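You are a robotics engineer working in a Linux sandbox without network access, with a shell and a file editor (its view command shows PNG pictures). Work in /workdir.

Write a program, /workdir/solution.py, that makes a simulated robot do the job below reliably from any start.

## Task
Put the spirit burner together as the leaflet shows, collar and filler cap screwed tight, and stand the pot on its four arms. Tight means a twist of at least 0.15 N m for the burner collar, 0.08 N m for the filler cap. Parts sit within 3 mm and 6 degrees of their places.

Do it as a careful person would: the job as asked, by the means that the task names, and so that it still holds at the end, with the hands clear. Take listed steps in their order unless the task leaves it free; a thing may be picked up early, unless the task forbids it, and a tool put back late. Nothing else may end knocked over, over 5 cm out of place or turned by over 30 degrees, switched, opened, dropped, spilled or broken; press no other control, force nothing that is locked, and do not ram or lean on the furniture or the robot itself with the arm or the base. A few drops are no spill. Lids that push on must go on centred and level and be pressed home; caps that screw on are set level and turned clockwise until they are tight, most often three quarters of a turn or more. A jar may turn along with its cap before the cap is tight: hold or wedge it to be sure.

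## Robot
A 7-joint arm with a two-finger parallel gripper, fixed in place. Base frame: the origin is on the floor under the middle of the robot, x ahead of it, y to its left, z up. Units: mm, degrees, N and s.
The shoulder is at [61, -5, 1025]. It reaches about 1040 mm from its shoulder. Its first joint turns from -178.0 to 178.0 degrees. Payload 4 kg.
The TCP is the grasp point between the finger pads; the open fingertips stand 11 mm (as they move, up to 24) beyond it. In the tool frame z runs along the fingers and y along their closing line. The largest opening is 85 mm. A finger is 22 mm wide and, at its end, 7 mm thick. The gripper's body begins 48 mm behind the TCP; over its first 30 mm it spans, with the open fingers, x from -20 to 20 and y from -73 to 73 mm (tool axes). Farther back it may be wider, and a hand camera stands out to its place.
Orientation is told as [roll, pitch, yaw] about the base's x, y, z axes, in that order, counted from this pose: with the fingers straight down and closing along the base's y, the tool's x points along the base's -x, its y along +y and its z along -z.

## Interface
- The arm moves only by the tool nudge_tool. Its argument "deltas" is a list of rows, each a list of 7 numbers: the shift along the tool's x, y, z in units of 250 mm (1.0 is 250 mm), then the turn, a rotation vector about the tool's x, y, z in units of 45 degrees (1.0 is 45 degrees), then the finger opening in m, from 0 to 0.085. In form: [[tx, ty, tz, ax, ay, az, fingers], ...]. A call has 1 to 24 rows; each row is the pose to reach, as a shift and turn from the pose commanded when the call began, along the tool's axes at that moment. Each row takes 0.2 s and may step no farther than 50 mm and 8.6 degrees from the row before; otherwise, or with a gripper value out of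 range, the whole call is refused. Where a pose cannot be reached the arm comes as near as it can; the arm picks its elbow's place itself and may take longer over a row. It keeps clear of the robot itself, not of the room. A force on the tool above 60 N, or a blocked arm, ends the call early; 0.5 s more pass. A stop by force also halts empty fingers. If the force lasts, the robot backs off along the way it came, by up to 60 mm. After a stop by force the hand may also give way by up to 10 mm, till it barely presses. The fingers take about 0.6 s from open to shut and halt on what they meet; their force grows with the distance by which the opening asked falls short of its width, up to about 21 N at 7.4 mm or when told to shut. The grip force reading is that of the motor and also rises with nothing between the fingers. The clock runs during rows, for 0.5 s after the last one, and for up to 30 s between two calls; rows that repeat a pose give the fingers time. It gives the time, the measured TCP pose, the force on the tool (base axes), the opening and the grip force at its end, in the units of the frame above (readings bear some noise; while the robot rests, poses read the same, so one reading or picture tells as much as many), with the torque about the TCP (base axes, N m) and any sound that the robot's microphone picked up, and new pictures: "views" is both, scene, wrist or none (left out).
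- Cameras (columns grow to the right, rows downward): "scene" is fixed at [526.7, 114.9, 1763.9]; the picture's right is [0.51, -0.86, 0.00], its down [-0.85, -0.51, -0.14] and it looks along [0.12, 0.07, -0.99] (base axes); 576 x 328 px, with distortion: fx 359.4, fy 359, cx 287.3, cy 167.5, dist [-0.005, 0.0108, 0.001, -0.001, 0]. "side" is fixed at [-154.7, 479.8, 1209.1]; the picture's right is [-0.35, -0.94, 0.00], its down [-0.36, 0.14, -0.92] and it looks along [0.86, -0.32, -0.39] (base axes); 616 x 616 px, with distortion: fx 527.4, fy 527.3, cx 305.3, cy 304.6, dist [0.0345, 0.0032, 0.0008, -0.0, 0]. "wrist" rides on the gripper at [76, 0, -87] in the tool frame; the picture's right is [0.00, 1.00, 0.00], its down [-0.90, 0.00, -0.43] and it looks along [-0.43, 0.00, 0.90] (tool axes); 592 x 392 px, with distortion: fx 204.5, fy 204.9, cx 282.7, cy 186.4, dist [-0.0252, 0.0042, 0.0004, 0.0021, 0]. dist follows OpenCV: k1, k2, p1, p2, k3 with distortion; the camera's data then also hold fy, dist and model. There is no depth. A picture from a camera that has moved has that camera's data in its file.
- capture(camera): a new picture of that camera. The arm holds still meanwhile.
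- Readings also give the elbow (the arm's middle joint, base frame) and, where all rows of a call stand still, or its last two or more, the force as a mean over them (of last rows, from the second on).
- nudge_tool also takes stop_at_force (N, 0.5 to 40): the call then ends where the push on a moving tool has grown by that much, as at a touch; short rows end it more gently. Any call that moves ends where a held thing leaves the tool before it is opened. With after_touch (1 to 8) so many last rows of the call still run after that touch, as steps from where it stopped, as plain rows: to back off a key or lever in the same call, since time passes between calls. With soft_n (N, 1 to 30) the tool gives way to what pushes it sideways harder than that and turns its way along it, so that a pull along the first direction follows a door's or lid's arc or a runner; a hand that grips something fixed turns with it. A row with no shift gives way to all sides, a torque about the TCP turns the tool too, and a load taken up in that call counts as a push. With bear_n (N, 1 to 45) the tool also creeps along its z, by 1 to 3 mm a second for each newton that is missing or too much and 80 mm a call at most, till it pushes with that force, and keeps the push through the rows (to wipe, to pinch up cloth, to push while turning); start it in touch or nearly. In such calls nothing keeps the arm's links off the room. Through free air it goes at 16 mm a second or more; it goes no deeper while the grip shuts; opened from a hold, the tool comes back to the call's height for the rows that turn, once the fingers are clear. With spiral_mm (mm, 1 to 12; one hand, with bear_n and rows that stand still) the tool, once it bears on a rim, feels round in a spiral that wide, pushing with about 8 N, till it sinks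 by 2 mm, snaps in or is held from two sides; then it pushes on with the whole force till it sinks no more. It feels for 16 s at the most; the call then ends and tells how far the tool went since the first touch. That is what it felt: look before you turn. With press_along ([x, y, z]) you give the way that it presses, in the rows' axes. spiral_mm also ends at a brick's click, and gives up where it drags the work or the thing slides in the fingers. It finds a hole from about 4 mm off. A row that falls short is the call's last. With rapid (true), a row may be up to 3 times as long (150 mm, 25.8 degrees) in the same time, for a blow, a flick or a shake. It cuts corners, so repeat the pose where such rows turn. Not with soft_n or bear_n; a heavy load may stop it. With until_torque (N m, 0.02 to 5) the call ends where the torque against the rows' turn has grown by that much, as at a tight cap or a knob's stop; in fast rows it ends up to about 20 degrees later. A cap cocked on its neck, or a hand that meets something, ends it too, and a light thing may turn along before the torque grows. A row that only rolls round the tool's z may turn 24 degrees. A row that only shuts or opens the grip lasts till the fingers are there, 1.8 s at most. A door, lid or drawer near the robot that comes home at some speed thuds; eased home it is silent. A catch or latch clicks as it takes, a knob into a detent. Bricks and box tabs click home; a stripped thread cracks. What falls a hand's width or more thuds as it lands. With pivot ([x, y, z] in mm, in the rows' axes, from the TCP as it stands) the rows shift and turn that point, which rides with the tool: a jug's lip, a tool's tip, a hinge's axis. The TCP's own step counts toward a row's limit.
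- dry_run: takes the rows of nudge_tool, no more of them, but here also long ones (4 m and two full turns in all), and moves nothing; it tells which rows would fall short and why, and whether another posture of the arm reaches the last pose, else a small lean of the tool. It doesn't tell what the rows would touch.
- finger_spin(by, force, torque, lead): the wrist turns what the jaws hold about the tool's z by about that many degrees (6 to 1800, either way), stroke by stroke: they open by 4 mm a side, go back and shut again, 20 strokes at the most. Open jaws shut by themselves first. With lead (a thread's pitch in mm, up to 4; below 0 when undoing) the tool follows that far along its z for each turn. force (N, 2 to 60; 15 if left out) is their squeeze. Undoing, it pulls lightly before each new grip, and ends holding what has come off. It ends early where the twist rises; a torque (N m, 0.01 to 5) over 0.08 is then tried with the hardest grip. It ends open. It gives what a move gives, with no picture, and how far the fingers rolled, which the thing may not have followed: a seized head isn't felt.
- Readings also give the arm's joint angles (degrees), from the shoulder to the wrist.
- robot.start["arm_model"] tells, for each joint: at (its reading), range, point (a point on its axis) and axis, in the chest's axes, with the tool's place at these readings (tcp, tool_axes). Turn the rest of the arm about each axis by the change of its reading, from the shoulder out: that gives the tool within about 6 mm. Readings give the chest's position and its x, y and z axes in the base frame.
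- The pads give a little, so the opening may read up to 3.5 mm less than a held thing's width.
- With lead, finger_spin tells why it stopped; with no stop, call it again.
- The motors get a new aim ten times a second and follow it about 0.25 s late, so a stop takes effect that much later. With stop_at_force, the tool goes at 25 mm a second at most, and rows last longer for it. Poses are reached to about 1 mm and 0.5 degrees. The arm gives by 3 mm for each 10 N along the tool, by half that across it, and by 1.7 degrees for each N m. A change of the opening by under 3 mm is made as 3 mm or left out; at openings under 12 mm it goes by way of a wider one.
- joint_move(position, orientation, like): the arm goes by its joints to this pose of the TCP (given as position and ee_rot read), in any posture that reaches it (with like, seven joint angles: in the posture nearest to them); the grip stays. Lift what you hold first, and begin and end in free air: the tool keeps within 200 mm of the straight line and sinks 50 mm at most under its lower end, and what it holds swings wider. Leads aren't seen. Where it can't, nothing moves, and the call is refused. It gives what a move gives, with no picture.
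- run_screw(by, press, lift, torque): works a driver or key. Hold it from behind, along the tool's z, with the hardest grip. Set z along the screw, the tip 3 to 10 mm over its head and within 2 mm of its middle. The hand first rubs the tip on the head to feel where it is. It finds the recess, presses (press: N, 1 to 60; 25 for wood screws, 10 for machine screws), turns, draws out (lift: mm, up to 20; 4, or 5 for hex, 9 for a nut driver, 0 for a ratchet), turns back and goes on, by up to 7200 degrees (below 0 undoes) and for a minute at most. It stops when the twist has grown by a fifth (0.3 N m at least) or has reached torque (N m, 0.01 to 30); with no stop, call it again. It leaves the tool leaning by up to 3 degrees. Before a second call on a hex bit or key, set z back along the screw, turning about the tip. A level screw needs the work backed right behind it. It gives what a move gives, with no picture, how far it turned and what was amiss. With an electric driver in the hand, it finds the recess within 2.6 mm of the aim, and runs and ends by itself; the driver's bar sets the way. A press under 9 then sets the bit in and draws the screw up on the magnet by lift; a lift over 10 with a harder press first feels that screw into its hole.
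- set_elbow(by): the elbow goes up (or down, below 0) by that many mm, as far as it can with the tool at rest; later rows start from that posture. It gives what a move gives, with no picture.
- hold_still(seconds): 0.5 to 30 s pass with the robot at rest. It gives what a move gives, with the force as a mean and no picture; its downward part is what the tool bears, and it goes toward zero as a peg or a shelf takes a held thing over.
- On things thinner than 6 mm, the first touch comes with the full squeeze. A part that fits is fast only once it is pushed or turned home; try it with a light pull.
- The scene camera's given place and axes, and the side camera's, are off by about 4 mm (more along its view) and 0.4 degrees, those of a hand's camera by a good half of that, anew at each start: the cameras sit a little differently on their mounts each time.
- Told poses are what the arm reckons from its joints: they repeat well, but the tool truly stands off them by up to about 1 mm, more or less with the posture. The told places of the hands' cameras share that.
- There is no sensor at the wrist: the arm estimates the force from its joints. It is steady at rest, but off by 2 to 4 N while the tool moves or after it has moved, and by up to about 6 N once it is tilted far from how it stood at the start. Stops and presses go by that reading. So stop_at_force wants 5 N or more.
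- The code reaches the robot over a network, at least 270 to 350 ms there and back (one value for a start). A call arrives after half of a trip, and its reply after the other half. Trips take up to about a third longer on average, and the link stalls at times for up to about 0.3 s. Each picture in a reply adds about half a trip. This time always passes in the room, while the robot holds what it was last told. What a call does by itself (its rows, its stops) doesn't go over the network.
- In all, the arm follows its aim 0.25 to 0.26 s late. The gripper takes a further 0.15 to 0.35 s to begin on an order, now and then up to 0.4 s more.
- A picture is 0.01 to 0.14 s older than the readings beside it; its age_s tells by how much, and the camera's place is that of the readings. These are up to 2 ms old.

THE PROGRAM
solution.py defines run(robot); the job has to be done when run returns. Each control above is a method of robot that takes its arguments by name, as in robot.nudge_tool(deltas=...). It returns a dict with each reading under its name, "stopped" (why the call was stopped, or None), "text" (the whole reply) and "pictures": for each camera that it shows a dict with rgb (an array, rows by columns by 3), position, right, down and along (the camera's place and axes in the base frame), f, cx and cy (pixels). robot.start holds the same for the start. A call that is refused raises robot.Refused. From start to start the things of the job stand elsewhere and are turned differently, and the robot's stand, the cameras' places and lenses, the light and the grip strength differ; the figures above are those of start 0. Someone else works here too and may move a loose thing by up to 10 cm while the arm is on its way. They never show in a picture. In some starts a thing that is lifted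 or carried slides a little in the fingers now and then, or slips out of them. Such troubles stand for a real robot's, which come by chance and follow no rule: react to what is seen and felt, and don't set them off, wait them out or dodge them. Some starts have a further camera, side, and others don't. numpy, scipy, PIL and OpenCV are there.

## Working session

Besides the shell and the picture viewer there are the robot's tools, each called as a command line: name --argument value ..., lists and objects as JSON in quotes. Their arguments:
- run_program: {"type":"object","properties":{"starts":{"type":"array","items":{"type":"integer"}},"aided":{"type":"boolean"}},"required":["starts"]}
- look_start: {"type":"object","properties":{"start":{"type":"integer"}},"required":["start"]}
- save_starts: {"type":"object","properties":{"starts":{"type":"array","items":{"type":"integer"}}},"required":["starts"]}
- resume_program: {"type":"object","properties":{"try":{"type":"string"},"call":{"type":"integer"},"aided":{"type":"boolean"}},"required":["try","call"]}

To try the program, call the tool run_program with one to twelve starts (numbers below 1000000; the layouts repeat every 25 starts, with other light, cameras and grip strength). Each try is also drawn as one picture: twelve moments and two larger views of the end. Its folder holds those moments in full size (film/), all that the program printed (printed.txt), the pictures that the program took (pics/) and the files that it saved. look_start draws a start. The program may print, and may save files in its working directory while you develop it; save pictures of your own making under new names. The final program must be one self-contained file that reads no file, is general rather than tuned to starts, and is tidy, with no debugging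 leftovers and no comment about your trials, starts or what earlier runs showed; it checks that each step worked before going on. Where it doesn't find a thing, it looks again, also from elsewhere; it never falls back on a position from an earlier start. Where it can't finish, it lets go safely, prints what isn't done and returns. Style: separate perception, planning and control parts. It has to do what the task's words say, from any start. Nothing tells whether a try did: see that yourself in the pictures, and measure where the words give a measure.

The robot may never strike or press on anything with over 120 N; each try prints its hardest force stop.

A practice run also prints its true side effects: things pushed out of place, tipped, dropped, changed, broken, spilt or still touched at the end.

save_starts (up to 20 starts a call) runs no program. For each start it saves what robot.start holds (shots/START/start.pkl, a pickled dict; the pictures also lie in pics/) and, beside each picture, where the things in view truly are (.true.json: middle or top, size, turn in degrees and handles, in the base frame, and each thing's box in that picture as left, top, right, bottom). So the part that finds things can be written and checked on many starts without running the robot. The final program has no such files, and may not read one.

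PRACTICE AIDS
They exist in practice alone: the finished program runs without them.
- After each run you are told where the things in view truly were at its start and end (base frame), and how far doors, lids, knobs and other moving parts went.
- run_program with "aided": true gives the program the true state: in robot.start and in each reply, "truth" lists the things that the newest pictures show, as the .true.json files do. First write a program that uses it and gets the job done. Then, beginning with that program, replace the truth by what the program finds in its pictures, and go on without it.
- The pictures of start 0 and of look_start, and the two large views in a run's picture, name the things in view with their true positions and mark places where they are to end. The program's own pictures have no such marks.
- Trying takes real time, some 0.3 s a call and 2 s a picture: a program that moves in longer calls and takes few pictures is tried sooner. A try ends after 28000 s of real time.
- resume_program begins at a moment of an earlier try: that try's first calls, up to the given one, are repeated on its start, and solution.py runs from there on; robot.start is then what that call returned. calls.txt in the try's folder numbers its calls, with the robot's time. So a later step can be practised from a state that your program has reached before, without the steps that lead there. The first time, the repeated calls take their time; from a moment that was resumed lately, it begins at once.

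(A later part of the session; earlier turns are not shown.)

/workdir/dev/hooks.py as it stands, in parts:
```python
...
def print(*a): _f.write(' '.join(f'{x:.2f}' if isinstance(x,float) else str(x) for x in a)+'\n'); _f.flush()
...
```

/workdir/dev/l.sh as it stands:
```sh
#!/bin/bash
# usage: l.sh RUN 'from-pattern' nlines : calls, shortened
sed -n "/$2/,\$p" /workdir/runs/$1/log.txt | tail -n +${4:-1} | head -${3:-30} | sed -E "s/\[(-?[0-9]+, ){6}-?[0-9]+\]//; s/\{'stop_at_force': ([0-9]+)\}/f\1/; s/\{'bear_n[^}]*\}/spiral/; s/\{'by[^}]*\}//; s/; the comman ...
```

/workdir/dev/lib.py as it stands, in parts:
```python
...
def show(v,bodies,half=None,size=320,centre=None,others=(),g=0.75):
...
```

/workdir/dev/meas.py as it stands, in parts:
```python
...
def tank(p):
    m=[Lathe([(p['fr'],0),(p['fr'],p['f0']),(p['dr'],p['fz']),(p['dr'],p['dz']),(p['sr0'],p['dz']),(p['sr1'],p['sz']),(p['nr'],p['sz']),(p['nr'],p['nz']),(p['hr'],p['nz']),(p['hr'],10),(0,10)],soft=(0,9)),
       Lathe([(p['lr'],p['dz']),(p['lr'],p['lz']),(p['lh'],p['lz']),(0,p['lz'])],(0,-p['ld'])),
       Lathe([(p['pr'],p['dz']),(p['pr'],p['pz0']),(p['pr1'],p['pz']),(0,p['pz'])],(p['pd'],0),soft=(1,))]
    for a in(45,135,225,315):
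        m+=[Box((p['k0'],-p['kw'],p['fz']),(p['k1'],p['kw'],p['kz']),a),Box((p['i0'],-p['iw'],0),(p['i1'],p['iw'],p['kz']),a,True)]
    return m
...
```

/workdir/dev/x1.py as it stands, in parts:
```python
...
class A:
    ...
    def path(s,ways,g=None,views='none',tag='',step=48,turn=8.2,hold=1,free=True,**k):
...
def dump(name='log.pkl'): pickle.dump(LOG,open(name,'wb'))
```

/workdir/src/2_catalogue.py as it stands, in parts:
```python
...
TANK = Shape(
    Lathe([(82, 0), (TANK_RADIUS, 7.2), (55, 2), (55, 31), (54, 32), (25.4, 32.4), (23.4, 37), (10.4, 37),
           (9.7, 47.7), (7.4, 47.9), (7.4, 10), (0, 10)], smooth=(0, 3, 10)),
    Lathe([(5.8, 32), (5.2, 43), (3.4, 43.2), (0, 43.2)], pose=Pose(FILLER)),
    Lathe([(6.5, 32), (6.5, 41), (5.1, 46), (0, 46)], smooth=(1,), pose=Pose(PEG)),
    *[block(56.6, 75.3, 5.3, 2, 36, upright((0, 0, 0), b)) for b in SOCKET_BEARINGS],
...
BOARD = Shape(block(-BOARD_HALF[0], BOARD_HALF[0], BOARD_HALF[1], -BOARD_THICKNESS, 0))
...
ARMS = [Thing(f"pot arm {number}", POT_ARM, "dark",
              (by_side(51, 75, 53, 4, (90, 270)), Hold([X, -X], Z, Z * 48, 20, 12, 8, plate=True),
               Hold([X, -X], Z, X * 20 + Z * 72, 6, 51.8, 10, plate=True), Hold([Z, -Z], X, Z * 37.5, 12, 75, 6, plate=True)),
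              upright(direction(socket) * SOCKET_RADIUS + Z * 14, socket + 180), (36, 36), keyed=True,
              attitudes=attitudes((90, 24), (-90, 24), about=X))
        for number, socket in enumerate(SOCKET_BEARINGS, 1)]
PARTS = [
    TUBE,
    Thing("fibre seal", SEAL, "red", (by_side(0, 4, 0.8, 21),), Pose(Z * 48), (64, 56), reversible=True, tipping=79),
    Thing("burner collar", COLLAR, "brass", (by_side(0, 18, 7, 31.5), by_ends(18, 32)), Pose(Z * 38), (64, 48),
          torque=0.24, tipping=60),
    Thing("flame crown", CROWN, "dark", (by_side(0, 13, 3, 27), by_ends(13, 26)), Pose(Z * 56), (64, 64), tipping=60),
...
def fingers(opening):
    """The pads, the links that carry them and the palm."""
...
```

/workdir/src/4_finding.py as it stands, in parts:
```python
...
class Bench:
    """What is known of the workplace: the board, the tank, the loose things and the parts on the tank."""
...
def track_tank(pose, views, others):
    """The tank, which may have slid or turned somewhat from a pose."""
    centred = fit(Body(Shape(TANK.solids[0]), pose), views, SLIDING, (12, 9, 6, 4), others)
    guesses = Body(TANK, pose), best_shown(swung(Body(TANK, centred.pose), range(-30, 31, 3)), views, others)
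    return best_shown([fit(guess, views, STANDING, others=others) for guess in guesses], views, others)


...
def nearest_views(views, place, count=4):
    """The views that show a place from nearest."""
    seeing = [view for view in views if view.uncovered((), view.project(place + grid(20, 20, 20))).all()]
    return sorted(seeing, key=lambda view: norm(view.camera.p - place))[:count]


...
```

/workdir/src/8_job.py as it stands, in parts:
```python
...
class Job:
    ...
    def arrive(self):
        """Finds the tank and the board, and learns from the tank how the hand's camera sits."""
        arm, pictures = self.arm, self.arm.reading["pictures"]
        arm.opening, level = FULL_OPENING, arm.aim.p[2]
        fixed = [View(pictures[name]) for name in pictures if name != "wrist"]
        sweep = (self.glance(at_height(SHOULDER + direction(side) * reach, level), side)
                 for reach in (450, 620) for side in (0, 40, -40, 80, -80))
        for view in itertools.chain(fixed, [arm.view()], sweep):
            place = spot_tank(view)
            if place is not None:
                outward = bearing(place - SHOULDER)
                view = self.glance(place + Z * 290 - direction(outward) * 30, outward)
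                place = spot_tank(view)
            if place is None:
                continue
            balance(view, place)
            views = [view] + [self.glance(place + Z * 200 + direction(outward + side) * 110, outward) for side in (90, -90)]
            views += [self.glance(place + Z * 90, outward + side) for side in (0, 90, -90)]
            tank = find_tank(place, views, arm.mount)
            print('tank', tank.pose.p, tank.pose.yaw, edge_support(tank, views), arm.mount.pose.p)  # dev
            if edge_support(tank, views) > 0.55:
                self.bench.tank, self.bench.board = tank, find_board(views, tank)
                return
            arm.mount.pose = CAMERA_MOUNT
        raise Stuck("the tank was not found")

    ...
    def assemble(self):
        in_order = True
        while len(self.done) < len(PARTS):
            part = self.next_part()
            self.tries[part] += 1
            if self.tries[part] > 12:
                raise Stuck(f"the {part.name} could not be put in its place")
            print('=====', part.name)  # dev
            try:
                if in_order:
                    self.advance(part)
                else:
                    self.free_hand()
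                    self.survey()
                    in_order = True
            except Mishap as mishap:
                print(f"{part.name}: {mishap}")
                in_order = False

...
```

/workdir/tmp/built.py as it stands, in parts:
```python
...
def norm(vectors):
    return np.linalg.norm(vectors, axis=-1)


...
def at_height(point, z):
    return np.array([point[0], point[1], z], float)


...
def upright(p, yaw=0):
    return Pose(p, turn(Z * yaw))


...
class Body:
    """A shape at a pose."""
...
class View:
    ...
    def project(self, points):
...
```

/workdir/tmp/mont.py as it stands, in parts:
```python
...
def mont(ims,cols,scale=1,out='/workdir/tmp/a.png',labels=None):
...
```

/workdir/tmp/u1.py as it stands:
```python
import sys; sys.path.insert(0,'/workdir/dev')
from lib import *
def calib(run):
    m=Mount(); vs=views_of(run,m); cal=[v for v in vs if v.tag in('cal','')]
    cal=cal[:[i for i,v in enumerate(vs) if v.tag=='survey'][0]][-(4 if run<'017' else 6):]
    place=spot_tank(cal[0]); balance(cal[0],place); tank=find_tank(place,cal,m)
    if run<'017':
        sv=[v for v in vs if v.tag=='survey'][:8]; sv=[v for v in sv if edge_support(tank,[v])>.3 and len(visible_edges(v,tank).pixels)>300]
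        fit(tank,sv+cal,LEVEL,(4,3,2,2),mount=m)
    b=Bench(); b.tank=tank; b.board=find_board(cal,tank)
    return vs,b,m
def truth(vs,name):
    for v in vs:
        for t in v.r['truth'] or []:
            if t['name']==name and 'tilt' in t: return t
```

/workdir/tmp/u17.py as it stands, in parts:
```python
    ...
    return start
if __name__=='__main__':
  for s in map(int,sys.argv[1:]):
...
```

run_program --starts '[144,145,147,148,149,150,152,157,159,161,164,168]' --aided true

```text
start 144: the program ran to its end; ended at 1639 s after 504 calls; force stops 0; side effects: none; picture: runs/020_start144/film.png
truly, at the start (base frame, mm): spirit tank middle [628.0, 280.0, 761.0], turned 41.0 degrees; wick tube middle [396.0, 247.0, 767.0], turned -45.0 degrees; fibre seal middle [494.0, 502.0, 734.0], turned -33.0 degrees; flame crown middle [580.0, 409.0, 743.0], turned 170.0 degrees; wind guard middle [346.0, 351.0, 756.0], turned -59.0 degrees; copper snuffer middle [489.0, 310.0, 757.0], turned 54.0 degrees; pot arm middle [593.0, 87.0, 779.0], turned -135.0 degrees; pot arm middle [620.0, 60.0, 779.0], turned -135.0 degrees; pot arm middle [647.0, 33.0, 779.0], turned -135.0 degrees; pot arm middle [674.0, 6.0, 779.0], turned -135.0 degrees; one cup pot middle [746.0, 138.0, 778.0], turned -37.0 degrees; burner collar middle [281.0, 295.0, 746.0], turned 132.0 degrees; filler cap middle [451.0, 236.0, 747.0], turned -160.0 degrees; wick block middle [396.0, 247.0, 747.0], turned -45.0 degrees; grey work board middle [559.0, 219.0, 731.0], turned -45.0 degrees; carrier stem middle [385.0, 527.0, 820.0], turned -45.0 degrees
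truly, at the end (base frame, mm): spirit tank middle [628.0, 280.0, 761.0], turned 37.0 degrees; wick tube middle [517.0, 294.0, 743.0], turned -9.0 degrees; fibre seal middle [628.0, 280.0, 787.0], turned -54.0 degrees; flame crown middle [628.0, 280.0, 799.0], turned -51.0 degrees; wind guard middle [628.0, 281.0, 788.0], turned -64.0 degrees; copper snuffer middle [663.0, 306.0, 789.0], turned -30.0 degrees; pot arm middle [508.0, 154.0, 739.0], turned -180.0 degrees; pot arm middle [634.0, 325.0, 788.0], turned 82.0 degrees; pot arm middle [622.0, 236.0, 788.0], turned -98.0 degrees; pot arm middle [583.0, 287.0, 788.0], turned 172.0 degrees; one cup pot middle [746.0, 138.0, 778.0], turned -37.0 degrees; burner collar middle [628.0, 280.0, 784.0], turned 93.0 degrees; filler cap middle [654.0, 246.0, 779.0], turned -83.0 degrees; arm rack middle [617.0, 32.0, 749.0], turned -45.0 degrees; grey work board middle [559.0, 219.0, 731.0], turned -45.0 degrees; wick block middle [396.0, 247.0, 747.0], turned -45.0 degrees

start 145: the program ran to its end; ended at 1935 s after 555 calls; force stops 0; side effects: none; picture: runs/020_start145/film.png
truly, at the start (base frame, mm): spirit tank middle [612.0, 343.0, 761.0], turned -45.0 degrees; wick tube middle [431.0, 354.0, 767.0], turned -45.0 degrees; fibre seal middle [461.0, 498.0, 739.0], turned 25.0 degrees; flame crown middle [484.0, 380.0, 743.0], turned -19.0 degrees; wind guard middle [465.0, 286.0, 756.0], turned -39.0 degrees; copper snuffer middle [562.0, 465.0, 757.0], turned -140.0 degrees; pot arm middle [629.0, 193.0, 779.0], turned -135.0 degrees; pot arm middle [656.0, 166.0, 779.0], turned -135.0 degrees; pot arm middle [682.0, 139.0, 779.0], turned -135.0 degrees; pot arm middle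 [709.0, 113.0, 779.0], turned -135.0 degrees; one cup pot middle [786.0, 271.0, 778.0], turned -173.0 degrees; burner collar middle [537.0, 177.0, 746.0], turned 8.0 degrees; filler cap middle [718.0, 482.0, 735.0], turned 145.0 degrees; wick block middle [431.0, 354.0, 747.0], turned -45.0 degrees; grey work board middle [594.0, 325.0, 731.0], turned -45.0 degrees; small tea glass middle [286.0, 506.0, 764.0], turned -45.0 degrees
truly, at the end (base frame, mm): spirit tank middle [612.0, 343.0, 761.0], turned -45.0 degrees; wick tube middle [612.0, 343.0, 776.0], turned -25.0 degrees; fibre seal middle [612.0, 343.0, 787.0], turned 8.0 degrees; flame crown middle [612.0, 343.0, 799.0], turned -29.0 degrees; wind guard middle [611.0, 343.0, 788.0], turned 10.0 degrees; copper snuffer middle [643.0, 313.0, 789.0], turned -85.0 degrees; pot arm middle [655.0, 261.0, 739.0], turned -97.0 degrees; pot arm middle [655.0, 167.0, 779.0], turned -136.0 degrees; pot arm middle [657.0, 343.0, 788.0], turned 0.0 degrees; pot arm middle [700.0, 232.0, 739.0], turned -33.0 degrees; one cup pot middle [786.0, 271.0, 778.0], turned -173.0 degrees; burner collar middle [612.0, 343.0, 784.0], turned 19.0 degrees; filler cap middle [581.0, 313.0, 779.0], turned 62.0 degrees; arm rack middle [653.0, 138.0, 749.0], turned -46.0 degrees; grey work board middle [594.0, 325.0, 731.0], turned -45.0 degrees; wick block middle [432.0, 354.0, 747.0], turned -45.0 degrees

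start 147: the program ran to its end; ended at 1731 s after 477 calls; force stops 0; side effects: none; picture: runs/020_start147/film.png
truly, at the start (base frame, mm): spirit tank middle [605.0, 416.0, 761.0], turned 40.0 degrees; wick tube middle [396.0, 389.0, 767.0], turned -45.0 degrees; fibre seal middle [455.0, 484.0, 739.0], turned -54.0 degrees; flame crown middle [528.0, 298.0, 743.0], turned -162.0 degrees; wind guard middle [433.0, 322.0, 756.0], turned 116.0 degrees; copper snuffer middle [605.0, 596.0, 735.0], turned 3.0 degrees; pot arm middle [593.0, 229.0, 779.0], turned -135.0 degrees; pot arm middle [620.0, 202.0, 779.0], turned -135.0 degrees; pot arm middle [647.0, 175.0, 779.0], turned -135.0 degrees; pot arm middle [674.0, 148.0, 779.0], turned -135.0 degrees; one cup pot middle [763.0, 300.0, 778.0], turned -139.0 degrees; burner collar middle [353.0, 564.0, 740.0], turned -60.0 degrees; filler cap middle [532.0, 525.0, 747.0], turned 111.0 degrees; arm rack middle [619.0, 173.0, 749.0], turned -45.0 degrees
truly, at the end (base frame, mm): spirit tank middle [604.0, 417.0, 761.0], turned 40.0 degrees; wick tube middle [504.0, 383.0, 743.0], turned -125.0 degrees; fibre seal middle [605.0, 417.0, 787.0], turned -73.0 degrees; flame crown middle [605.0, 417.0, 799.0], turned -158.0 degrees; wind guard middle [604.0, 416.0, 788.0], turned 111.0 degrees; copper snuffer middle [637.0, 444.0, 789.0], turned -88.0 degrees; pot arm middle [609.0, 461.0, 788.0], turned 85.0 degrees; pot arm middle [658.0, 354.0, 745.0], turned -51.0 degrees; pot arm middle [600.0, 372.0, 788.0], turned -95.0 degrees; pot arm middle [560.0, 420.0, 788.0], turned 175.0 degrees; one cup pot middle [763.0, 300.0, 778.0], turned -139.0 degrees; burner collar middle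 [604.0, 417.0, 784.0], turned -54.0 degrees; filler cap middle [632.0, 384.0, 779.0], turned 78.0 degrees; arm rack middle [618.0, 173.0, 749.0], turned -45.0 degrees; grey work board middle [559.0, 361.0, 731.0], turned -45.0 degrees; wick block middle [396.0, 389.0, 747.0], turned -45.0 degrees

start 148: the program ran to its end; ended at 1232 s after 364 calls; force stops 0; side effects: none; picture: runs/020_start148/film.png
truly, at the start (base frame, mm): spirit tank middle [541.0, 343.0, 761.0], turned -45.0 degrees; wick tube middle [361.0, 354.0, 767.0], turned -45.0 degrees; fibre seal middle [221.0, 426.0, 727.0], turned 74.0 degrees; flame crown middle [441.0, 406.0, 743.0], turned 50.0 degrees; wind guard middle [461.0, 585.0, 756.0], turned -68.0 degrees; copper snuffer middle [613.0, 428.0, 757.0], turned -49.0 degrees; pot arm middle [558.0, 193.0, 779.0], turned -135.0 degrees; pot arm middle [585.0, 166.0, 779.0], turned -135.0 degrees; pot arm middle [612.0, 139.0, 779.0], turned -135.0 degrees; pot arm middle [639.0, 113.0, 779.0], turned -135.0 degrees; one cup pot middle [721.0, 276.0, 778.0], turned -2.0 degrees; burner collar middle [338.0, 498.0, 746.0], turned 144.0 degrees; filler cap middle [605.0, 510.0, 735.0], turned 66.0 degrees; small tea glass middle [216.0, 506.0, 764.0], turned -45.0 degrees; wick block middle [361.0, 354.0, 747.0], turned -45.0 degrees; small tea glass middle [279.0, 569.0, 764.0], turned -45.0 degrees
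truly, at the end (base frame, mm): spirit tank middle [541.0, 343.0, 761.0], turned -45.0 degrees; wick tube middle [541.0, 343.0, 776.0], turned -61.0 degrees; fibre seal middle [541.0, 343.0, 787.0], turned 52.0 degrees; flame crown middle [541.0, 343.0, 799.0], turned 43.0 degrees; wind guard middle [542.0, 343.0, 788.0], turned -38.0 degrees; copper snuffer middle [572.0, 312.0, 789.0], turned 86.0 degrees; pot arm middle [597.0, 249.0, 739.0], turned 126.0 degrees; pot arm middle [541.0, 298.0, 788.0], turned -90.0 degrees; pot arm middle [496.0, 343.0, 788.0], turned 180.0 degrees; pot arm middle [586.0, 343.0, 788.0], turned 0.0 degrees; one cup pot middle [721.0, 276.0, 778.0], turned -2.0 degrees; burner collar middle [541.0, 343.0, 784.0], turned 83.0 degrees; filler cap middle [511.0, 313.0, 779.0], turned 11.0 degrees; arm rack middle [581.0, 137.0, 749.0], turned -45.0 degrees; grey work board middle [523.0, 325.0, 731.0], turned -45.0 degrees; wick block middle [360.0, 353.0, 747.0], turned -45.0 degrees

start 149: the program ran to its end; ended at 1412 s after 392 calls; force stops 0; side effects: none; picture: runs/020_start149/film.png
truly, at the start (base frame, mm): spirit tank middle [541.0, 272.0, 761.0], turned -45.0 degrees; wick tube middle [361.0, 283.0, 767.0], turned -45.0 degrees; fibre seal middle [439.0, 197.0, 739.0], turned 166.0 degrees; flame crown middle [539.0, 473.0, 738.0], turned 43.0 degrees; wind guard middle [407.0, 505.0, 756.0], turned 53.0 degrees; copper snuffer middle [392.0, 322.0, 757.0], turned 121.0 degrees; pot arm middle [558.0, 122.0, 779.0], turned -135.0 degrees; pot arm middle [585.0, 96.0, 779.0], turned -135.0 degrees; pot arm middle [612.0, 69.0, 779.0], turned -135.0 degrees; pot arm middle [639.0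, 42.0, 779.0], turned -135.0 degrees; one cup pot middle [708.0, 195.0, 778.0], turned 126.0 degrees; burner collar middle [431.0, 394.0, 746.0], turned -96.0 degrees; filler cap middle [416.0, 240.0, 747.0], turned 92.0 degrees; carrier stem middle [350.0, 562.0, 820.0], turned -45.0 degrees; small tea glass middle [216.0, 435.0, 764.0], turned -45.0 degrees; small tea glass middle [279.0, 499.0, 764.0], turned -45.0 degrees
truly, at the end (base frame, mm): spirit tank middle [541.0, 272.0, 761.0], turned -45.0 degrees; wick tube middle [541.0, 273.0, 776.0], turned -60.0 degrees; fibre seal middle [541.0, 272.0, 787.0], turned 156.0 degrees; flame crown middle [539.0, 473.0, 738.0], turned 43.0 degrees; wind guard middle [542.0, 273.0, 788.0], turned 62.0 degrees; copper snuffer middle [571.0, 242.0, 789.0], turned 55.0 degrees; pot arm middle [577.0, 126.0, 756.0], turned -46.0 degrees; pot arm middle [541.0, 227.0, 788.0], turned -90.0 degrees; pot arm middle [587.0, 272.0, 788.0], turned 0.0 degrees; pot arm middle [624.0, 144.0, 744.0], turned -97.0 degrees; one cup pot middle [708.0, 195.0, 778.0], turned 126.0 degrees; burner collar middle [541.0, 272.0, 788.0], turned -121.0 degrees; filler cap middle [511.0, 242.0, 779.0], turned -108.0 degrees; arm rack middle [583.0, 65.0, 749.0], turned -45.0 degrees; grey work board middle [523.0, 255.0, 731.0], turned -45.0 degrees; wick block middle [361.0, 283.0, 747.0], turned -45.0 degrees

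start 150: the program ran to its end; ended at 1684 s after 506 calls; force stops 0; side effects: none; picture: runs/020_start150/film.png
truly, at the start (base frame, mm): spirit tank middle [682.0, 272.0, 761.0], turned -45.0 degrees; wick tube middle [502.0, 283.0, 767.0], turned -45.0 degrees; fibre seal middle [490.0, 457.0, 739.0], turned 91.0 degrees; flame crown middle [564.0, 221.0, 743.0], turned 96.0 degrees; wind guard middle [586.0, 486.0, 756.0], turned -68.0 degrees; copper snuffer middle [539.0, 259.0, 757.0], turned -140.0 degrees; pot arm middle [699.0, 122.0, 779.0], turned -135.0 degrees; pot arm middle [726.0, 96.0, 779.0], turned -135.0 degrees; pot arm middle [753.0, 69.0, 779.0], turned -135.0 degrees; pot arm middle [780.0, 42.0, 779.0], turned -135.0 degrees; one cup pot middle [852.0, 173.0, 778.0], turned -37.0 degrees; burner collar middle [557.0, 392.0, 746.0], turned 12.0 degrees; filler cap middle [686.0, 436.0, 747.0], turned 123.0 degrees; wick block middle [502.0, 283.0, 747.0], turned -45.0 degrees; arm rack middle [725.0, 67.0, 749.0], turned -45.0 degrees; grey work board middle [665.0, 255.0, 731.0], turned -45.0 degrees
truly, at the end (base frame, mm): spirit tank middle [682.0, 272.0, 761.0], turned -45.0 degrees; wick tube middle [682.0, 273.0, 776.0], turned -79.0 degrees; fibre seal middle [682.0, 272.0, 787.0], turned 51.0 degrees; flame crown middle [682.0, 273.0, 799.0], turned 87.0 degrees; wind guard middle [683.0, 272.0, 788.0], turned -90.0 degrees; copper snuffer middle [713.0, 242.0, 789.0], turned 162.0 degrees; pot arm middle [643.0, 275.0, 798.0], turned 180.0 degrees; pot arm middle [683.0, 317.0, 788.0], turned 90.0 degrees; pot arm middle [728.0, 272.0, 788.0], turned 0.0 degrees; pot arm middle [800.0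, 62.0, 756.0], turned -135.0 degrees; one cup pot middle [852.0, 173.0, 778.0], turned -37.0 degrees; burner collar middle [682.0, 272.0, 784.0], turned -7.0 degrees; filler cap middle [652.0, 242.0, 779.0], turned 116.0 degrees; arm rack middle [725.0, 67.0, 749.0], turned -45.0 degrees; drying towel middle [1068.0, 96.0, 758.0], its own corners [[1052.0, -33.0, 744.0], [1042.0, 62.0, 731.0], [1161.0, 119.0, 754.0], [965.0, 163.0, 773.0]], 22% lying open; grey work board middle [665.0, 255.0, 731.0], turned -45.0 degrees

start 152: the program ran to its end; ended at 1467 s after 414 calls; force stops 0; side effects: none; picture: runs/020_start152/film.png
truly, at the start (base frame, mm): spirit tank middle [543.0, 208.0, 761.0], turned -48.0 degrees; wick tube middle [396.0, 247.0, 767.0], turned -45.0 degrees; fibre seal middle [306.0, 337.0, 739.0], turned -29.0 degrees; flame crown middle [482.0, 330.0, 743.0], turned -144.0 degrees; wind guard middle [457.0, 447.0, 756.0], turned -87.0 degrees; copper snuffer middle [562.0, 390.0, 757.0], turned 141.0 degrees; pot arm middle [593.0, 87.0, 779.0], turned -135.0 degrees; pot arm middle [620.0, 60.0, 779.0], turned -135.0 degrees; pot arm middle [647.0, 33.0, 779.0], turned -135.0 degrees; pot arm middle [674.0, 6.0, 779.0], turned -135.0 degrees; one cup pot middle [781.0, 198.0, 778.0], turned -53.0 degrees; burner collar middle [315.0, 261.0, 746.0], turned -31.0 degrees; filler cap middle [646.0, 126.0, 747.0], turned 21.0 degrees; small tea glass middle [251.0, 400.0, 764.0], turned -45.0 degrees; wick block middle [396.0, 247.0, 747.0], turned -45.0 degrees; small tea glass middle [315.0, 463.0, 764.0], turned -45.0 degrees
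truly, at the end (base frame, mm): spirit tank middle [543.0, 208.0, 761.0], turned -48.0 degrees; wick tube middle [543.0, 208.0, 776.0], turned -48.0 degrees; fibre seal middle [543.0, 208.0, 787.0], turned -46.0 degrees; flame crown middle [543.0, 207.0, 799.0], turned -158.0 degrees; wind guard middle [543.0, 208.0, 788.0], turned -105.0 degrees; copper snuffer middle [571.0, 176.0, 789.0], turned 161.0 degrees; pot arm middle [541.0, 162.0, 788.0], turned -93.0 degrees; pot arm middle [498.0, 210.0, 788.0], turned 177.0 degrees; pot arm middle [588.0, 206.0, 788.0], turned -3.0 degrees; pot arm middle [619.0, 169.0, 759.0], turned -24.0 degrees; one cup pot middle [782.0, 198.0, 778.0], turned -49.0 degrees; burner collar middle [543.0, 208.0, 784.0], turned 176.0 degrees; filler cap middle [511.0, 179.0, 779.0], turned 74.0 degrees; arm rack middle [618.0, 31.0, 749.0], turned -45.0 degrees; grey work board middle [559.0, 219.0, 731.0], turned -45.0 degrees; drying towel middle [962.0, 60.0, 758.0], its own corners [[946.0, -68.0, 744.0], [936.0, 27.0, 731.0], [1055.0, 83.0, 754.0], [859.0, 127.0, 773.0]], 22% lying open

start 157: the program ran to its end; ended at 1664 s after 477 calls; force stops 0; side effects: none; picture: runs/020_start157/film.png
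truly, at the start (base frame, mm): spirit tank middle [584.0, 344.0, 761.0], turned 40.0 degrees; wick tube middle [396.0, 318.0, 767.0], turned -45.0 degrees; fibre seal middle [350.0, 407.0, 739.0], turned 54.0 degrees; flame crown middle [506.0, 460.0, 743.0], turned -149.0 degrees; wind guard middle [436.0, 477.0, 756.0], turned -132.0 degrees; copper snuffer middle [637.0, 192.0, 757.0], turned -70.0 degrees; pot arm middle [593.0, 158.0, 779.0], turned -135.0 degrees; pot arm middle [620.0, 131.0, 779.0], turned -135.0 degrees; pot arm middle [647.0, 104.0, 779.0], turned -135.0 degrees; pot arm middle [674.0, 77.0, 779.0], turned -135.0 degrees; one cup pot middle [754.0, 248.0, 778.0], turned -62.0 degrees; burner collar middle [314.0, 445.0, 741.0], turned 127.0 degrees; filler cap middle [569.0, 519.0, 735.0], turned -3.0 degrees; wick block middle [396.0, 318.0, 747.0], turned -45.0 degrees; small tea glass middle [251.0, 470.0, 764.0], turned -45.0 degrees; grey work board middle [559.0, 290.0, 731.0], turned -45.0 degrees
truly, at the end (base frame, mm): spirit tank middle [586.0, 339.0, 761.0], turned 39.0 degrees; wick tube middle [370.0, 419.0, 743.0], turned 150.0 degrees; fibre seal middle [585.0, 340.0, 787.0], turned 15.0 degrees; flame crown middle [586.0, 339.0, 799.0], turned -161.0 degrees; wind guard middle [586.0, 340.0, 788.0], turned -132.0 degrees; copper snuffer middle [619.0, 366.0, 789.0], turned -77.0 degrees; pot arm middle [590.0, 384.0, 788.0], turned 84.0 degrees; pot arm middle [572.0, 296.0, 780.0], turned -97.0 degrees; pot arm middle [541.0, 344.0, 788.0], turned 174.0 degrees; pot arm middle [575.0, 277.0, 755.0], turned 135.0 degrees; one cup pot middle [754.0, 248.0, 778.0], turned -62.0 degrees; burner collar middle [586.0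, 339.0, 784.0], turned 116.0 degrees; filler cap middle [613.0, 306.0, 779.0], turned 2.0 degrees; arm rack middle [618.0, 102.0, 749.0], turned -45.0 degrees; dry tag middle [833.0, -112.0, 767.0], turned 45.0 degrees; grey work board middle [559.0, 290.0, 731.0], turned -45.0 degrees

start 159: the program ran to its end; ended at 1433 s after 407 calls; force stops 0; side effects: none; picture: runs/020_start159/film.png
truly, at the start (base frame, mm): spirit tank middle [541.0, 343.0, 761.0], turned -45.0 degrees; wick tube middle [361.0, 354.0, 767.0], turned -45.0 degrees; fibre seal middle [424.0, 243.0, 739.0], turned 169.0 degrees; flame crown middle [574.0, 511.0, 731.0], turned -105.0 degrees; wind guard middle [444.0, 585.0, 756.0], turned 48.0 degrees; copper snuffer middle [410.0, 402.0, 757.0], turned -71.0 degrees; pot arm middle [558.0, 193.0, 779.0], turned -135.0 degrees; pot arm middle [585.0, 166.0, 779.0], turned -135.0 degrees; pot arm middle [612.0, 139.0, 779.0], turned -135.0 degrees; pot arm middle [639.0, 113.0, 779.0], turned -135.0 degrees; one cup pot middle [704.0, 284.0, 778.0], turned 51.0 degrees; burner collar middle [422.0, 455.0, 746.0], turned -160.0 degrees; filler cap middle [537.0, 541.0, 735.0], turned 62.0 degrees; small tea glass middle [216.0, 506.0, 764.0], turned -45.0 degrees; small tea glass middle [156.0, 566.0, 764.0], turned -45.0 degrees; small tea glass middle [279.0, 569.0, 764.0], turned -45.0 degrees
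truly, at the end (base frame, mm): spirit tank middle [541.0, 344.0, 761.0], turned -48.0 degrees; wick tube middle [431.0, 350.0, 762.0], turned -53.0 degrees; fibre seal middle [541.0, 344.0, 787.0], turned 164.0 degrees; flame crown middle [541.0, 343.0, 799.0], turned -165.0 degrees; wind guard middle [541.0, 344.0, 788.0], turned 48.0 degrees; copper snuffer middle [569.0, 312.0, 789.0], turned -75.0 degrees; pot arm middle [543.0, 389.0, 788.0], turned 87.0 degrees; pot arm middle [538.0, 299.0, 788.0], turned -94.0 degrees; pot arm middle [496.0, 347.0, 788.0], turned 177.0 degrees; pot arm middle [586.0, 341.0, 788.0], turned -3.0 degrees; one cup pot middle [564.0, 318.0, 866.0], turned -48.0 degrees; burner collar middle [541.0, 344.0, 784.0], turned 177.0 degrees; filler cap middle [509.0, 315.0, 779.0], turned 126.0 degrees; burner leaflet middle [710.0, 595.0, 858.0], turned -50.0 degrees; grey work board middle [523.0, 325.0, 731.0], turned -45.0 degrees; wick block middle [361.0, 354.0, 747.0], turned -45.0 degrees

start 161: the program ran to its end; ended at 1552 s after 426 calls; force stops 0; side effects: none; picture: runs/020_start161/film.png
truly, at the start (base frame, mm): spirit tank middle [541.0, 343.0, 761.0], turned -45.0 degrees; wick tube middle [361.0, 354.0, 767.0], turned -45.0 degrees; fibre seal middle [345.0, 296.0, 739.0], turned -77.0 degrees; flame crown middle [409.0, 395.0, 743.0], turned -118.0 degrees; wind guard middle [450.0, 548.0, 756.0], turned 19.0 degrees; copper snuffer middle [496.0, 466.0, 757.0], turned -124.0 degrees; pot arm middle [558.0, 193.0, 779.0], turned -135.0 degrees; pot arm middle [585.0, 166.0, 779.0], turned -135.0 degrees; pot arm middle [612.0, 139.0, 779.0], turned -135.0 degrees; pot arm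 middle [639.0, 113.0, 779.0], turned -135.0 degrees; one cup pot middle [692.0, 278.0, 778.0], turned -122.0 degrees; burner collar middle [277.0, 479.0, 740.0], turned -105.0 degrees; filler cap middle [651.0, 433.0, 735.0], turned 100.0 degrees; small tea glass middle [216.0, 506.0, 764.0], turned -45.0 degrees; small tea glass middle [156.0, 566.0, 764.0], turned -45.0 degrees; small tea glass middle [279.0, 569.0, 764.0], turned -45.0 degrees
truly, at the end (base frame, mm): spirit tank middle [541.0, 343.0, 761.0], turned -45.0 degrees; wick tube middle [541.0, 343.0, 776.0], turned -81.0 degrees; fibre seal middle [542.0, 343.0, 787.0], turned -84.0 degrees; flame crown middle [542.0, 344.0, 799.0], turned -118.0 degrees; wind guard middle [542.0, 343.0, 788.0], turned 5.0 degrees; copper snuffer middle [572.0, 313.0, 789.0], turned 121.0 degrees; pot arm middle [541.0, 388.0, 788.0], turned 90.0 degrees; pot arm middle [496.0, 343.0, 788.0], turned 180.0 degrees; pot arm middle [586.0, 343.0, 788.0], turned 0.0 degrees; pot arm middle [571.0, 316.0, 782.0], turned -24.0 degrees; one cup pot middle [692.0, 278.0, 778.0], turned -122.0 degrees; burner collar middle [541.0, 343.0, 784.0], turned -120.0 degrees; filler cap middle [511.0, 313.0, 779.0], turned 75.0 degrees; arm rack middle [581.0, 137.0, 749.0], turned -45.0 degrees; grey work board middle [523.0, 325.0, 731.0], turned -45.0 degrees; wick block middle [360.0, 353.0, 747.0], turned -45.0 degrees

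start 164: the program ran to its end; ended at 1671 s after 479 calls; force stops 0; side effects: none; picture: runs/020_start164/film.png
truly, at the start (base frame, mm): spirit tank middle [612.0, 343.0, 761.0], turned -45.0 degrees; wick tube middle [431.0, 354.0, 767.0], turned -45.0 degrees; fibre seal middle [488.0, 290.0, 739.0], turned -28.0 degrees; flame crown middle [634.0, 515.0, 737.0], turned 148.0 degrees; wind guard middle [507.0, 579.0, 756.0], turned -105.0 degrees; copper snuffer middle [455.0, 403.0, 757.0], turned 13.0 degrees; pot arm middle [629.0, 193.0, 779.0], turned -135.0 degrees; pot arm middle [656.0, 166.0, 779.0], turned -135.0 degrees; pot arm middle [682.0, 139.0, 779.0], turned -135.0 degrees; pot arm middle [709.0, 113.0, 779.0], turned -135.0 degrees; one cup pot middle [760.0, 265.0, 778.0], turned 23.0 degrees; burner collar middle [465.0, 502.0, 746.0], turned 123.0 degrees; filler cap middle [559.0, 455.0, 747.0], turned 149.0 degrees
truly, at the end (base frame, mm): spirit tank middle [611.0, 342.0, 761.0], turned -45.0 degrees; wick tube middle [572.0, 448.0, 743.0], turned -54.0 degrees; fibre seal middle [611.0, 342.0, 787.0], turned -20.0 degrees; flame crown middle [611.0, 343.0, 799.0], turned 166.0 degrees; wind guard middle [611.0, 343.0, 788.0], turned -115.0 degrees; copper snuffer middle [642.0, 312.0, 789.0], turned -86.0 degrees; pot arm middle [611.0, 297.0, 788.0], turned -90.0 degrees; pot arm middle [566.0, 342.0, 788.0], turned 180.0 degrees; pot arm middle [656.0, 342.0, 788.0], turned 0.0 degrees; pot arm middle [674.0, 301.0, 745.0], turned -17.0 degrees; one cup pot middle [761.0, 268.0, 778.0], turned 20.0 degrees; burner collar middle [611.0, 342.0, 784.0], turned 96.0 degrees; filler cap middle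 [581.0, 312.0, 779.0], turned -79.0 degrees; arm rack middle [652.0, 137.0, 749.0], turned -45.0 degrees; grey work board middle [594.0, 325.0, 731.0], turned -45.0 degrees; wick block middle [431.0, 353.0, 747.0], turned -45.0 degrees

start 168: the program ran to its end; ended at 2107 s after 612 calls; force stops 0; side effects: none; picture: runs/020_start168/film.png
truly, at the start (base frame, mm): spirit tank middle [682.0, 343.0, 761.0], turned -45.0 degrees; wick tube middle [502.0, 354.0, 767.0], turned -45.0 degrees; fibre seal middle [460.0, 520.0, 727.0], turned -86.0 degrees; flame crown middle [549.0, 405.0, 743.0], turned -45.0 degrees; wind guard middle [536.0, 488.0, 756.0], turned -143.0 degrees; copper snuffer middle [785.0, 410.0, 757.0], turned 169.0 degrees; pot arm middle [699.0, 193.0, 779.0], turned -135.0 degrees; pot arm middle [726.0, 166.0, 779.0], turned -135.0 degrees; pot arm middle [753.0, 139.0, 779.0], turned -135.0 degrees; pot arm middle [780.0, 113.0, 779.0], turned -135.0 degrees; one cup pot middle [852.0, 244.0, 778.0], turned -37.0 degrees; burner collar middle [401.0, 459.0, 741.0], turned 11.0 degrees; filler cap middle [577.0, 286.0, 747.0], turned -3.0 degrees; small tea glass middle [357.0, 506.0, 764.0], turned -45.0 degrees; small tea glass middle [297.0, 566.0, 764.0], turned -45.0 degrees; small tea glass middle [421.0, 569.0, 764.0], turned -45.0 degrees
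truly, at the end (base frame, mm): spirit tank middle [682.0, 343.0, 761.0], turned -45.0 degrees; wick tube middle [682.0, 343.0, 776.0], turned -2.0 degrees; fibre seal middle [681.0, 343.0, 787.0], turned -127.0 degrees; flame crown middle [682.0, 343.0, 799.0], turned -56.0 degrees; wind guard middle [682.0, 343.0, 788.0], turned -162.0 degrees; copper snuffer middle [712.0, 313.0, 789.0], turned 84.0 degrees; pot arm middle [682.0, 388.0, 788.0], turned 90.0 degrees; pot arm middle [711.0, 256.0, 745.0], turned -57.0 degrees; pot arm middle [774.0, 176.0, 753.0], turned 176.0 degrees; pot arm middle [751.0, 251.0, 739.0], turned -47.0 degrees; one cup pot middle [855.0, 245.0, 778.0], turned -43.0 degrees; burner collar middle [682.0, 343.0, 784.0], turned -32.0 degrees; filler cap middle [651.0, 313.0, 779.0], turned 13.0 degrees; arm rack middle [725.0, 138.0, 749.0], turned -45.0 degrees; grey work board middle [665.0, 325.0, 731.0], turned -45.0 degrees; dry tag middle [939.0, -76.0, 767.0], turned 45.0 degrees
```

```bash
cd /workdir; for r in runs/020_start*; do echo -n "${r##*_start}: "; grep -E '^(LIES|STUCK|DROP|Trace)' $r/log.txt | sed -E 's/  */ /g; s/\[ /[/g; s/ \]/]/g; s/([0-9])\.[0-9]*/\1/g; s/(wick|fibre|burner|flame|filler|wind|copper) //; s/pot arm /arm/; s/^DROP.*\[(.*) (.*)\]/^\2/; s/^LIES //; s/ err / e/; s/ tilt /t/; s/ !!!/!/; s/STUCK the/STUCK/; s/ could not be put in its place/ tries/; s/ was not found/ unfound/' | tr '\n' ' ' | cut -c1-700; echo; done
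```

```text
144: ^90 tube [-97 64 25] 0 e[-116 -16 4]t1/0! STUCK tube unfound ^118 cap [-119 38 10] 0 e[-0 -0 -0]t0/0 ^113 arm1 [-67 -108 2] 90 e[-29 28 -0]t3/3! ^113 arm2 [-171 -28 2] 90 e[0 0 -0]t3/3 ^74 arm4 [-171 -28 2] 90 e[-28 27 -0]t4/4! STUCK arm4 unfound 

145: ^90 tube [0 0 39] 0 e[-180 12 -9]t2/0! STUCK tube unfound ^76 cap [-99 66 10] 88 e[-0 0 0]t86/88 ^82 guard [0 -0 51] 0 MISSING STUCK guard unfound ^118 snuffer [-124 59 10] 100 e[-0 0 -0]t100/100 ^113 arm1 [133 -24 7] 59 e[-0 -0 -0]t3/3 ^113 arm2 [141 -15 2] 90 e[-27 28 -0]t3/3! STUCK arm3 tries ^113 arm4 [141 -15 2] 90 e[-0 -0 -0]t4/3 STUCK arm2 unfound 

147: ^90 tube [-105 68 25] 0 e[-83 -10 5]t1/0! STUCK tube unfound ^82 guard [-0 1 51] 0 e[3 2 -12]t87/0! STUCK guard unfound STUCK arm4 unfound 

148: ^39 seal [-177 -103 2] 0 e[263 115 5]t11/0! ^60 collar [-252 -34 9] 0 e[-0 0 -0]t0/0 ^108 guard [-156 75 19] 0 e[-0 0 -0]t0/0 ^113 arm2 [106 -25 2] 90 e[-0 -0 -0]t90/90 STUCK arm2 tries 

149: ^125 seal [-18 -124 2] 0 e[-0 -0 -0]t0/0 ^90 collar [0 -0 51] 0 e[-132 353 -48]t114/0! STUCK collar unfound ^158 snuffer [-85 -50 20] 0 e[-0 0 -0]t0/0 ^113 arm1 [149 -31 7] 59 e[-0 -0 -0]t3/3 ^113 arm2 [149 -31 7] 59 e[-21 -2 22]t4/118! STUCK arm2 unfound STUCK arm2 unfound 

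150: ^91 tube [-134 -120 29] 0 e[0 0 0]t1/0 ^90 collar [-172 -3 8] 0 e[-0 -0 0]t0/0 ^119 cap [-75 63 9] 0 e[-0 -0 -0]t0/0 ^158 snuffer [-52 -149 9] 100 e[0 -0 0]t100/100 ^35 arm1 [233 -64 18] 78 e[0 -0 -0]t3/3 ^113 arm3 [233 -65 18] 78 e[-0 0 0]t3/3 STUCK arm3 unfound STUCK arm4 unfound 

152: ^35 tube [-128 -82 30] 0 e[-0 0 -0]t2/0 ^120 collar [-68 -103 15] 90 e[-0 0 0]t90/90 ^118 cap [115 14 10] 0 e[0 0 -0]t0/0 ^159 snuffer [43 -0 52] 0 MISSING STUCK snuffer unfound ^112 arm1 [79 30 22] 35 e[0 -0 -0]t3/3 STUCK arm2 unfound 

157: STUCK tube unfound ^62 crown [13 139 6] 0 e[0 -1 -0]t0/0 ^120 cap [99 145 130] 0 MISSING ^72 snuffer [-56 -151 20] 0 e[0 0 -0]t0/0 ^111 arm2 [-52 -33 15] 58 e[-0 0 -0]t3/3 STUCK arm3 unfound STUCK arm4 unfound 

159: ^90 tube [-81 -72 24] 0 e[-70 4 5]t1/0! STUCK tube unfound ^92 snuffer [43 0 51] 0 MISSING STUCK snuffer unfound ^36 ^74 ^136 pot [166 5 40] 0 e[-0 0 0]t0/0 

161: ^90 tube [0 -0 39] 0 e[-179 10 -9]t2/0! STUCK tube unfound ^93 crown [-0 0 62] 0 e[167 -2 -48]t96/0! STUCK crown unfound ^112 arm1 [39 1 45] 7 e[0 0 -0]t3/3 ^73 arm3 [39 1 45] 6 e[0 0 -0]t3/3 STUCK arm4 unfound 

164: ^90 tube [-26 -23 56] 0 e[-144 9 -26]t2/0! STUCK tube unfound ^76 seal [0 -0 49] 0 MISSING STUCK seal unfound ^66 crown [-125 95 5] 0 e[0 -0 0]t0/0 ^114 cap [-83 52 9] 88 e[-0 0 0]t87/88 ^106 guard [-160 65 18] 0 e[-0 0 0]t0/0 ^112 arm1 [216 -10 1] 90 e[0 -0 -0]t3/3 ^125 arm2 [73 15 7] 90 e[40 -186 -8]t1/1! STUCK arm2 unfound 

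168: ^60 tube [0 -1 39] 0 e[-179 11 -8]t1/0! STUCK tube unfound ^26 collar [-283 -117 3] 28 e[0 1 -0]t28/28 ^30 guard [-205 -2 19] 0 e[0 0 -0]t0/0 ^109 arm1 [115 -16 2] 90 e[-1 -53 -0]t1/3! ^73 arm3 [114 -16 2] 90 e[-27 27 -0]t4/3! STUCK arm1 unfound ^113 arm4 [114 -16 2] 90 e[-45 -10 25]t3/111! STUCK arm1 unfound STUCK arm1 unfound 
```

```bash
cd /workdir; grep -v '^  #' runs/020_start157/log.txt | sed -n '2,16p' | tr -s ' ' | cut -c1-150; dev/l.sh 020_start157 'grip seat' 8 1 170; echo; grep -v '^  #' runs/020_start147/log.txt | sed -n '/===== pot arm/,$p' | grep -vE 'tank moved|still|hand truth' | tr -s ' ' | cut -c1-120 | tail -n +12 | head -30
```

```text
 tank moved [ 0.56 0.1 -0. ] 0.03 0.74
 stock: MISSING []
===== wick tube
 FOUND wick tube err [ 0.3 -0.2 -0.2] tilt 1/0 1.00 0.80
 grip seat [ 0. 0. 59.5] 180.00 12 26
 still [-0.36 -0.23 0. ] 0.71
 holder 0.87 0.79
wick tube: stopped in row 6: the held thing left the tool; the commanded pose is now the measured one
===== wick tube
 tank moved [0.19 0.32 0. ] -0.07 0.73
 stock: tube err [ 30.6 -93.5 23.6] tilt 1/90 !!! | cap err [-218.4 -106.8 7.2] tilt 128/0 !!! MISSING ['fibre seal']
===== wick tube
 FOUND wick tube err [ 30.9 -93.6 23.7] tilt 0/90 !!! 1.00 0.18
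 tank moved [0.41 0.01 0. ] -0.10 0.76
 stock: tube err [ 31.4 -94.2 23.6] tilt 2/90 !!! MISSING []
 grip seat [ . . 59.5] 180.00 12 26
 #19 75s 3 [395.1 318.4 837.3] [.3 -1.3 -45.3] F [-2.7 2.9 -.9] [-.33 -.5 .12] w 26.90 .10 pic18
 still [-.36 -.23 . ] .71
 #20 78s 9 f8 [395.7 318.3 800.9] [.2 -1.3 -45.3] F [-1.3 .4 -1.2] [-.16 -.16 .14] w 26.90 .00 
 #21 80s 3 [395.9 318.4 801.2] [.3 -1.3 -45.3] F [-1.22 .36 -1.14] [-.14 -.17 .14] w 12.00 36.10 
 #22 81s 5 [396.1 318.6 831.4] [.3 -1.3 -45.3] F [-1.5 .8 -.2] [-.16 -.11 -.06] w 12.00 36.60 pic19
 holder .87 .79
 #23 84s 9 [537.7 336.9 885.8] [-.2 -.1 -49.1] F [.3 1.7 .6] [-.28 .17 .08] w .00 29.90 STOP stopped in row 6: the held thing left the tool pic20 heard: thud

 SITS [ 0.6 -0.94 -0.44] 2.08 0.81
===== pot arm 3
 FOUND pot arm 3 err [ 0.1 -0.4 0.1] tilt 3/3 1.00 0.76
 grip seat [ 0. 0. 77.] 180.00 4 18
 holder 0.76 0.75
 down [ 0.22 -0.29 0.58]
 SITS [ 0.81 0.94 -0.72] 2.06 0.78
===== pot arm 4
 FOUND pot arm 4 err [ 0.2 -0.4 -0.3] tilt 3/3 1.00 0.79
 grip seat [-10.02 20. 81.48] 172.00 51.80 65.80
 holder 0.78 0.69
pot arm 4: stopped in row 15: the held thing left the tool; the commanded pose is now the measured one
===== pot arm 4
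 stock: 4 err [ -39.8 -208.7 33.8] tilt 1/90 !!! | tube err [-107.1 5.9 24. ] tilt 2/90 !!! MISSING ['wind guard']
===== pot arm 4
 FOUND pot arm 4 err [ -38.9 -208.4 33.8] tilt 3/90 !!! 1.00 0.14
 stock: 4 err [ -40.1 -209.1 33.9] tilt 1/90 !!! | tube err [-107. 5.4 24. ] tilt 1/90 !!! | guard err [ 72.2 -58.6 -27.
 FOUND pot arm 4 err [ -39.8 -208.6 33.9] tilt 1/90 !!! 1.00 0.25
 stock: 4 err [ -8.7 -142.5 -9.2] tilt 4/2 !!! | tube err [-107. 6. 24.] tilt 2/90 !!! MISSING ['wind guard']
 FOUND pot arm 4 err [ -9.4 -141.9 -9.2] tilt 2/2 !!! 1.00 0.09
 stock: 4 err [ -41.1 -207.7 33.9] tilt 1/90 !!! | tube err [-107.1 5.8 24.1] tilt 1/90 !!! MISSING ['wind guard']
 FOUND pot arm 4 err [ -39.8 -207.9 33.9] tilt 2/90 !!! 1.00 0.14
 stock: 4 err [ -40.1 -208.7 34.1] tilt 1/90 !!! | tube err [-106.7 5.3 24. ] tilt 2/90 !!! MISSING ['wind guard']
 FOUND pot arm 4 err [ -39.1 -209.3 34.3] tilt 2/90 !!! 1.00 0.27
STUCK the pot arm 4 was not found
real 3913
```

```bash
cd /workdir/tmp; cat > w0.py <<'E'
from u1 import *
import os,itertools
# cases: (run, part name, survey views, close views, truth of the part, bench)
def name_of(p): return 'pot arm' if p in ARMS else {'pot':'one cup pot'}.get(p.name,p.name)
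def cases(run):
    vs,b0,m=calib(run); out=[]
    groups=[(k,list(g)) for k,g in itertools.groupby(vs,lambda v:v.tag)]
    for i,(k,g) in enumerate(groups):
        if k.startswith('lies '):
            sv=groups[i-1][1][-8:]; close=g[:3]; part=[p for p in PARTS if p.name==k[5:]][0]
            T=[]
            for v in (sv+close)[::-1]:
                for t in v.r['truth'] or []:
                    if 'tilt' in t and all(t['name']!=u['name'] or norm(np.array(t['centre'])-u['centre'])>6 for u in T): T.append(t)
            b=Bench(); b.board=b0.board; tk=[t for t in T if t['name']=='spirit tank'][0]
            b.tank=Body(TANK,upright(at_height(tk['centre'],b0.tank.pose.p[2]),tk['yaw'])); b.tank=track_tank(b.tank.pose,nearest_views(sv,b.tank.middle),[])
            for p in PARTS:
                seat=Body(p.shape,b.tank.pose@p.seat)
                if (p is not part or p in ARMS) and any(t['name']==name_of(p) and norm(seat.middle-t['centre'])<5 for t in T): b.seated[p]=p.seat
            out.append(dict(run=run,part=part,survey=sv,close=close,T=T,bench=b))
    return out
if __name__=='__main__':
    C=[]
    for d in sorted(glob.glob('/workdir/runs/020_*')): C+=cases(os.path.basename(d))
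    for c in C:
        c['part']=PARTS.index(c['part']); c['bench'].seated=[PARTS.index(p) for p in c['bench'].seated]
        c['tank']=c['bench'].tank.pose; c['board']=c['bench'].board.pose; c['seated']=c.pop('bench').seated
        for v in c['survey']+c['close']:
            v.__dict__.pop('raw',None); v.hand=None; v.r=None
    pickle.dump(C,open('cases020.pkl','wb')); print(len(C))
E
python3 w0.py; cat > w1.py <<'E'
from w0 import *
def load(f='cases020.pkl'):
    C=pickle.load(open('/workdir/tmp/'+f,'rb'))
    for c in C:
        c['part']=PARTS[c['part']]
        for v in c['survey']+c['close']: v.hand=[Body(fingers(round(v.opening)),v.tool)]
    return C
def bench(c):
    b=Bench(); b.tank=Body(TANK,c['tank']); b.board=Body(BOARD,c['board']); b.seated={PARTS[i]:PARTS[i].seat for i in c['seated']}; return b
def target(c):
    """truth of the dropped thing: that of its name which the close views centre on"""
    ts=[t for t in c['T'] if t['name']==name_of(c['part'])]
    if c['part'] in ARMS:
        odd=[t for t in ts if t['tilt']>5]
        ts=odd or ts
    return min(ts,key=lambda t:sum(norm(v.project(np.array(t['centre'],float))-v.centre) for v in c['close']))
if __name__=='__main__':
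    C=load(); ims=[]; lab=[]
    for i,c in enumerate(C):
        if c['part'] in ARMS:
            t=target(c); ims.append(show(c['close'][0],[],half=75,size=250,centre=np.array(t['centre'],float))); lab.append(f"{i} {c['run'][-3:]} t{t['tilt']}")
    mont(ims,6,labels=lab)
E
python3 w1.py
```

```text
Traceback (most recent call last):
  File "/workdir/tmp/w0.py", line 24, in <module>
    for d in sorted(glob.glob('/workdir/runs/020_*')): C+=cases(os.path.basename(d))
                                                          ~~~~~^^^^^^^^^^^^^^^^^^^^^
  File "/workdir/tmp/w0.py", line 15, in cases
    b=Bench(); b.board=b0.board; tk=[t for t in T if t['name']=='spirit tank'][0]
                                    ~~~~~~~~~~~~~~~~~~~~~~~~~~~~~~~~~~~~~~~~~~^^^
IndexError: list index out of range
Traceback (most recent call last):
  File "/workdir/tmp/w1.py", line 18, in <module>
    C=load(); ims=[]; lab=[]
  File "/workdir/tmp/w1.py", line 3, in load
    C=pickle.load(open('/workdir/tmp/'+f,'rb'))
                  ~~~~^^^^^^^^^^^^^^^^^^^^^^^^
FileNotFoundError: [Errno 2] No such file or directory: '/workdir/tmp/cases020.pkl'
```

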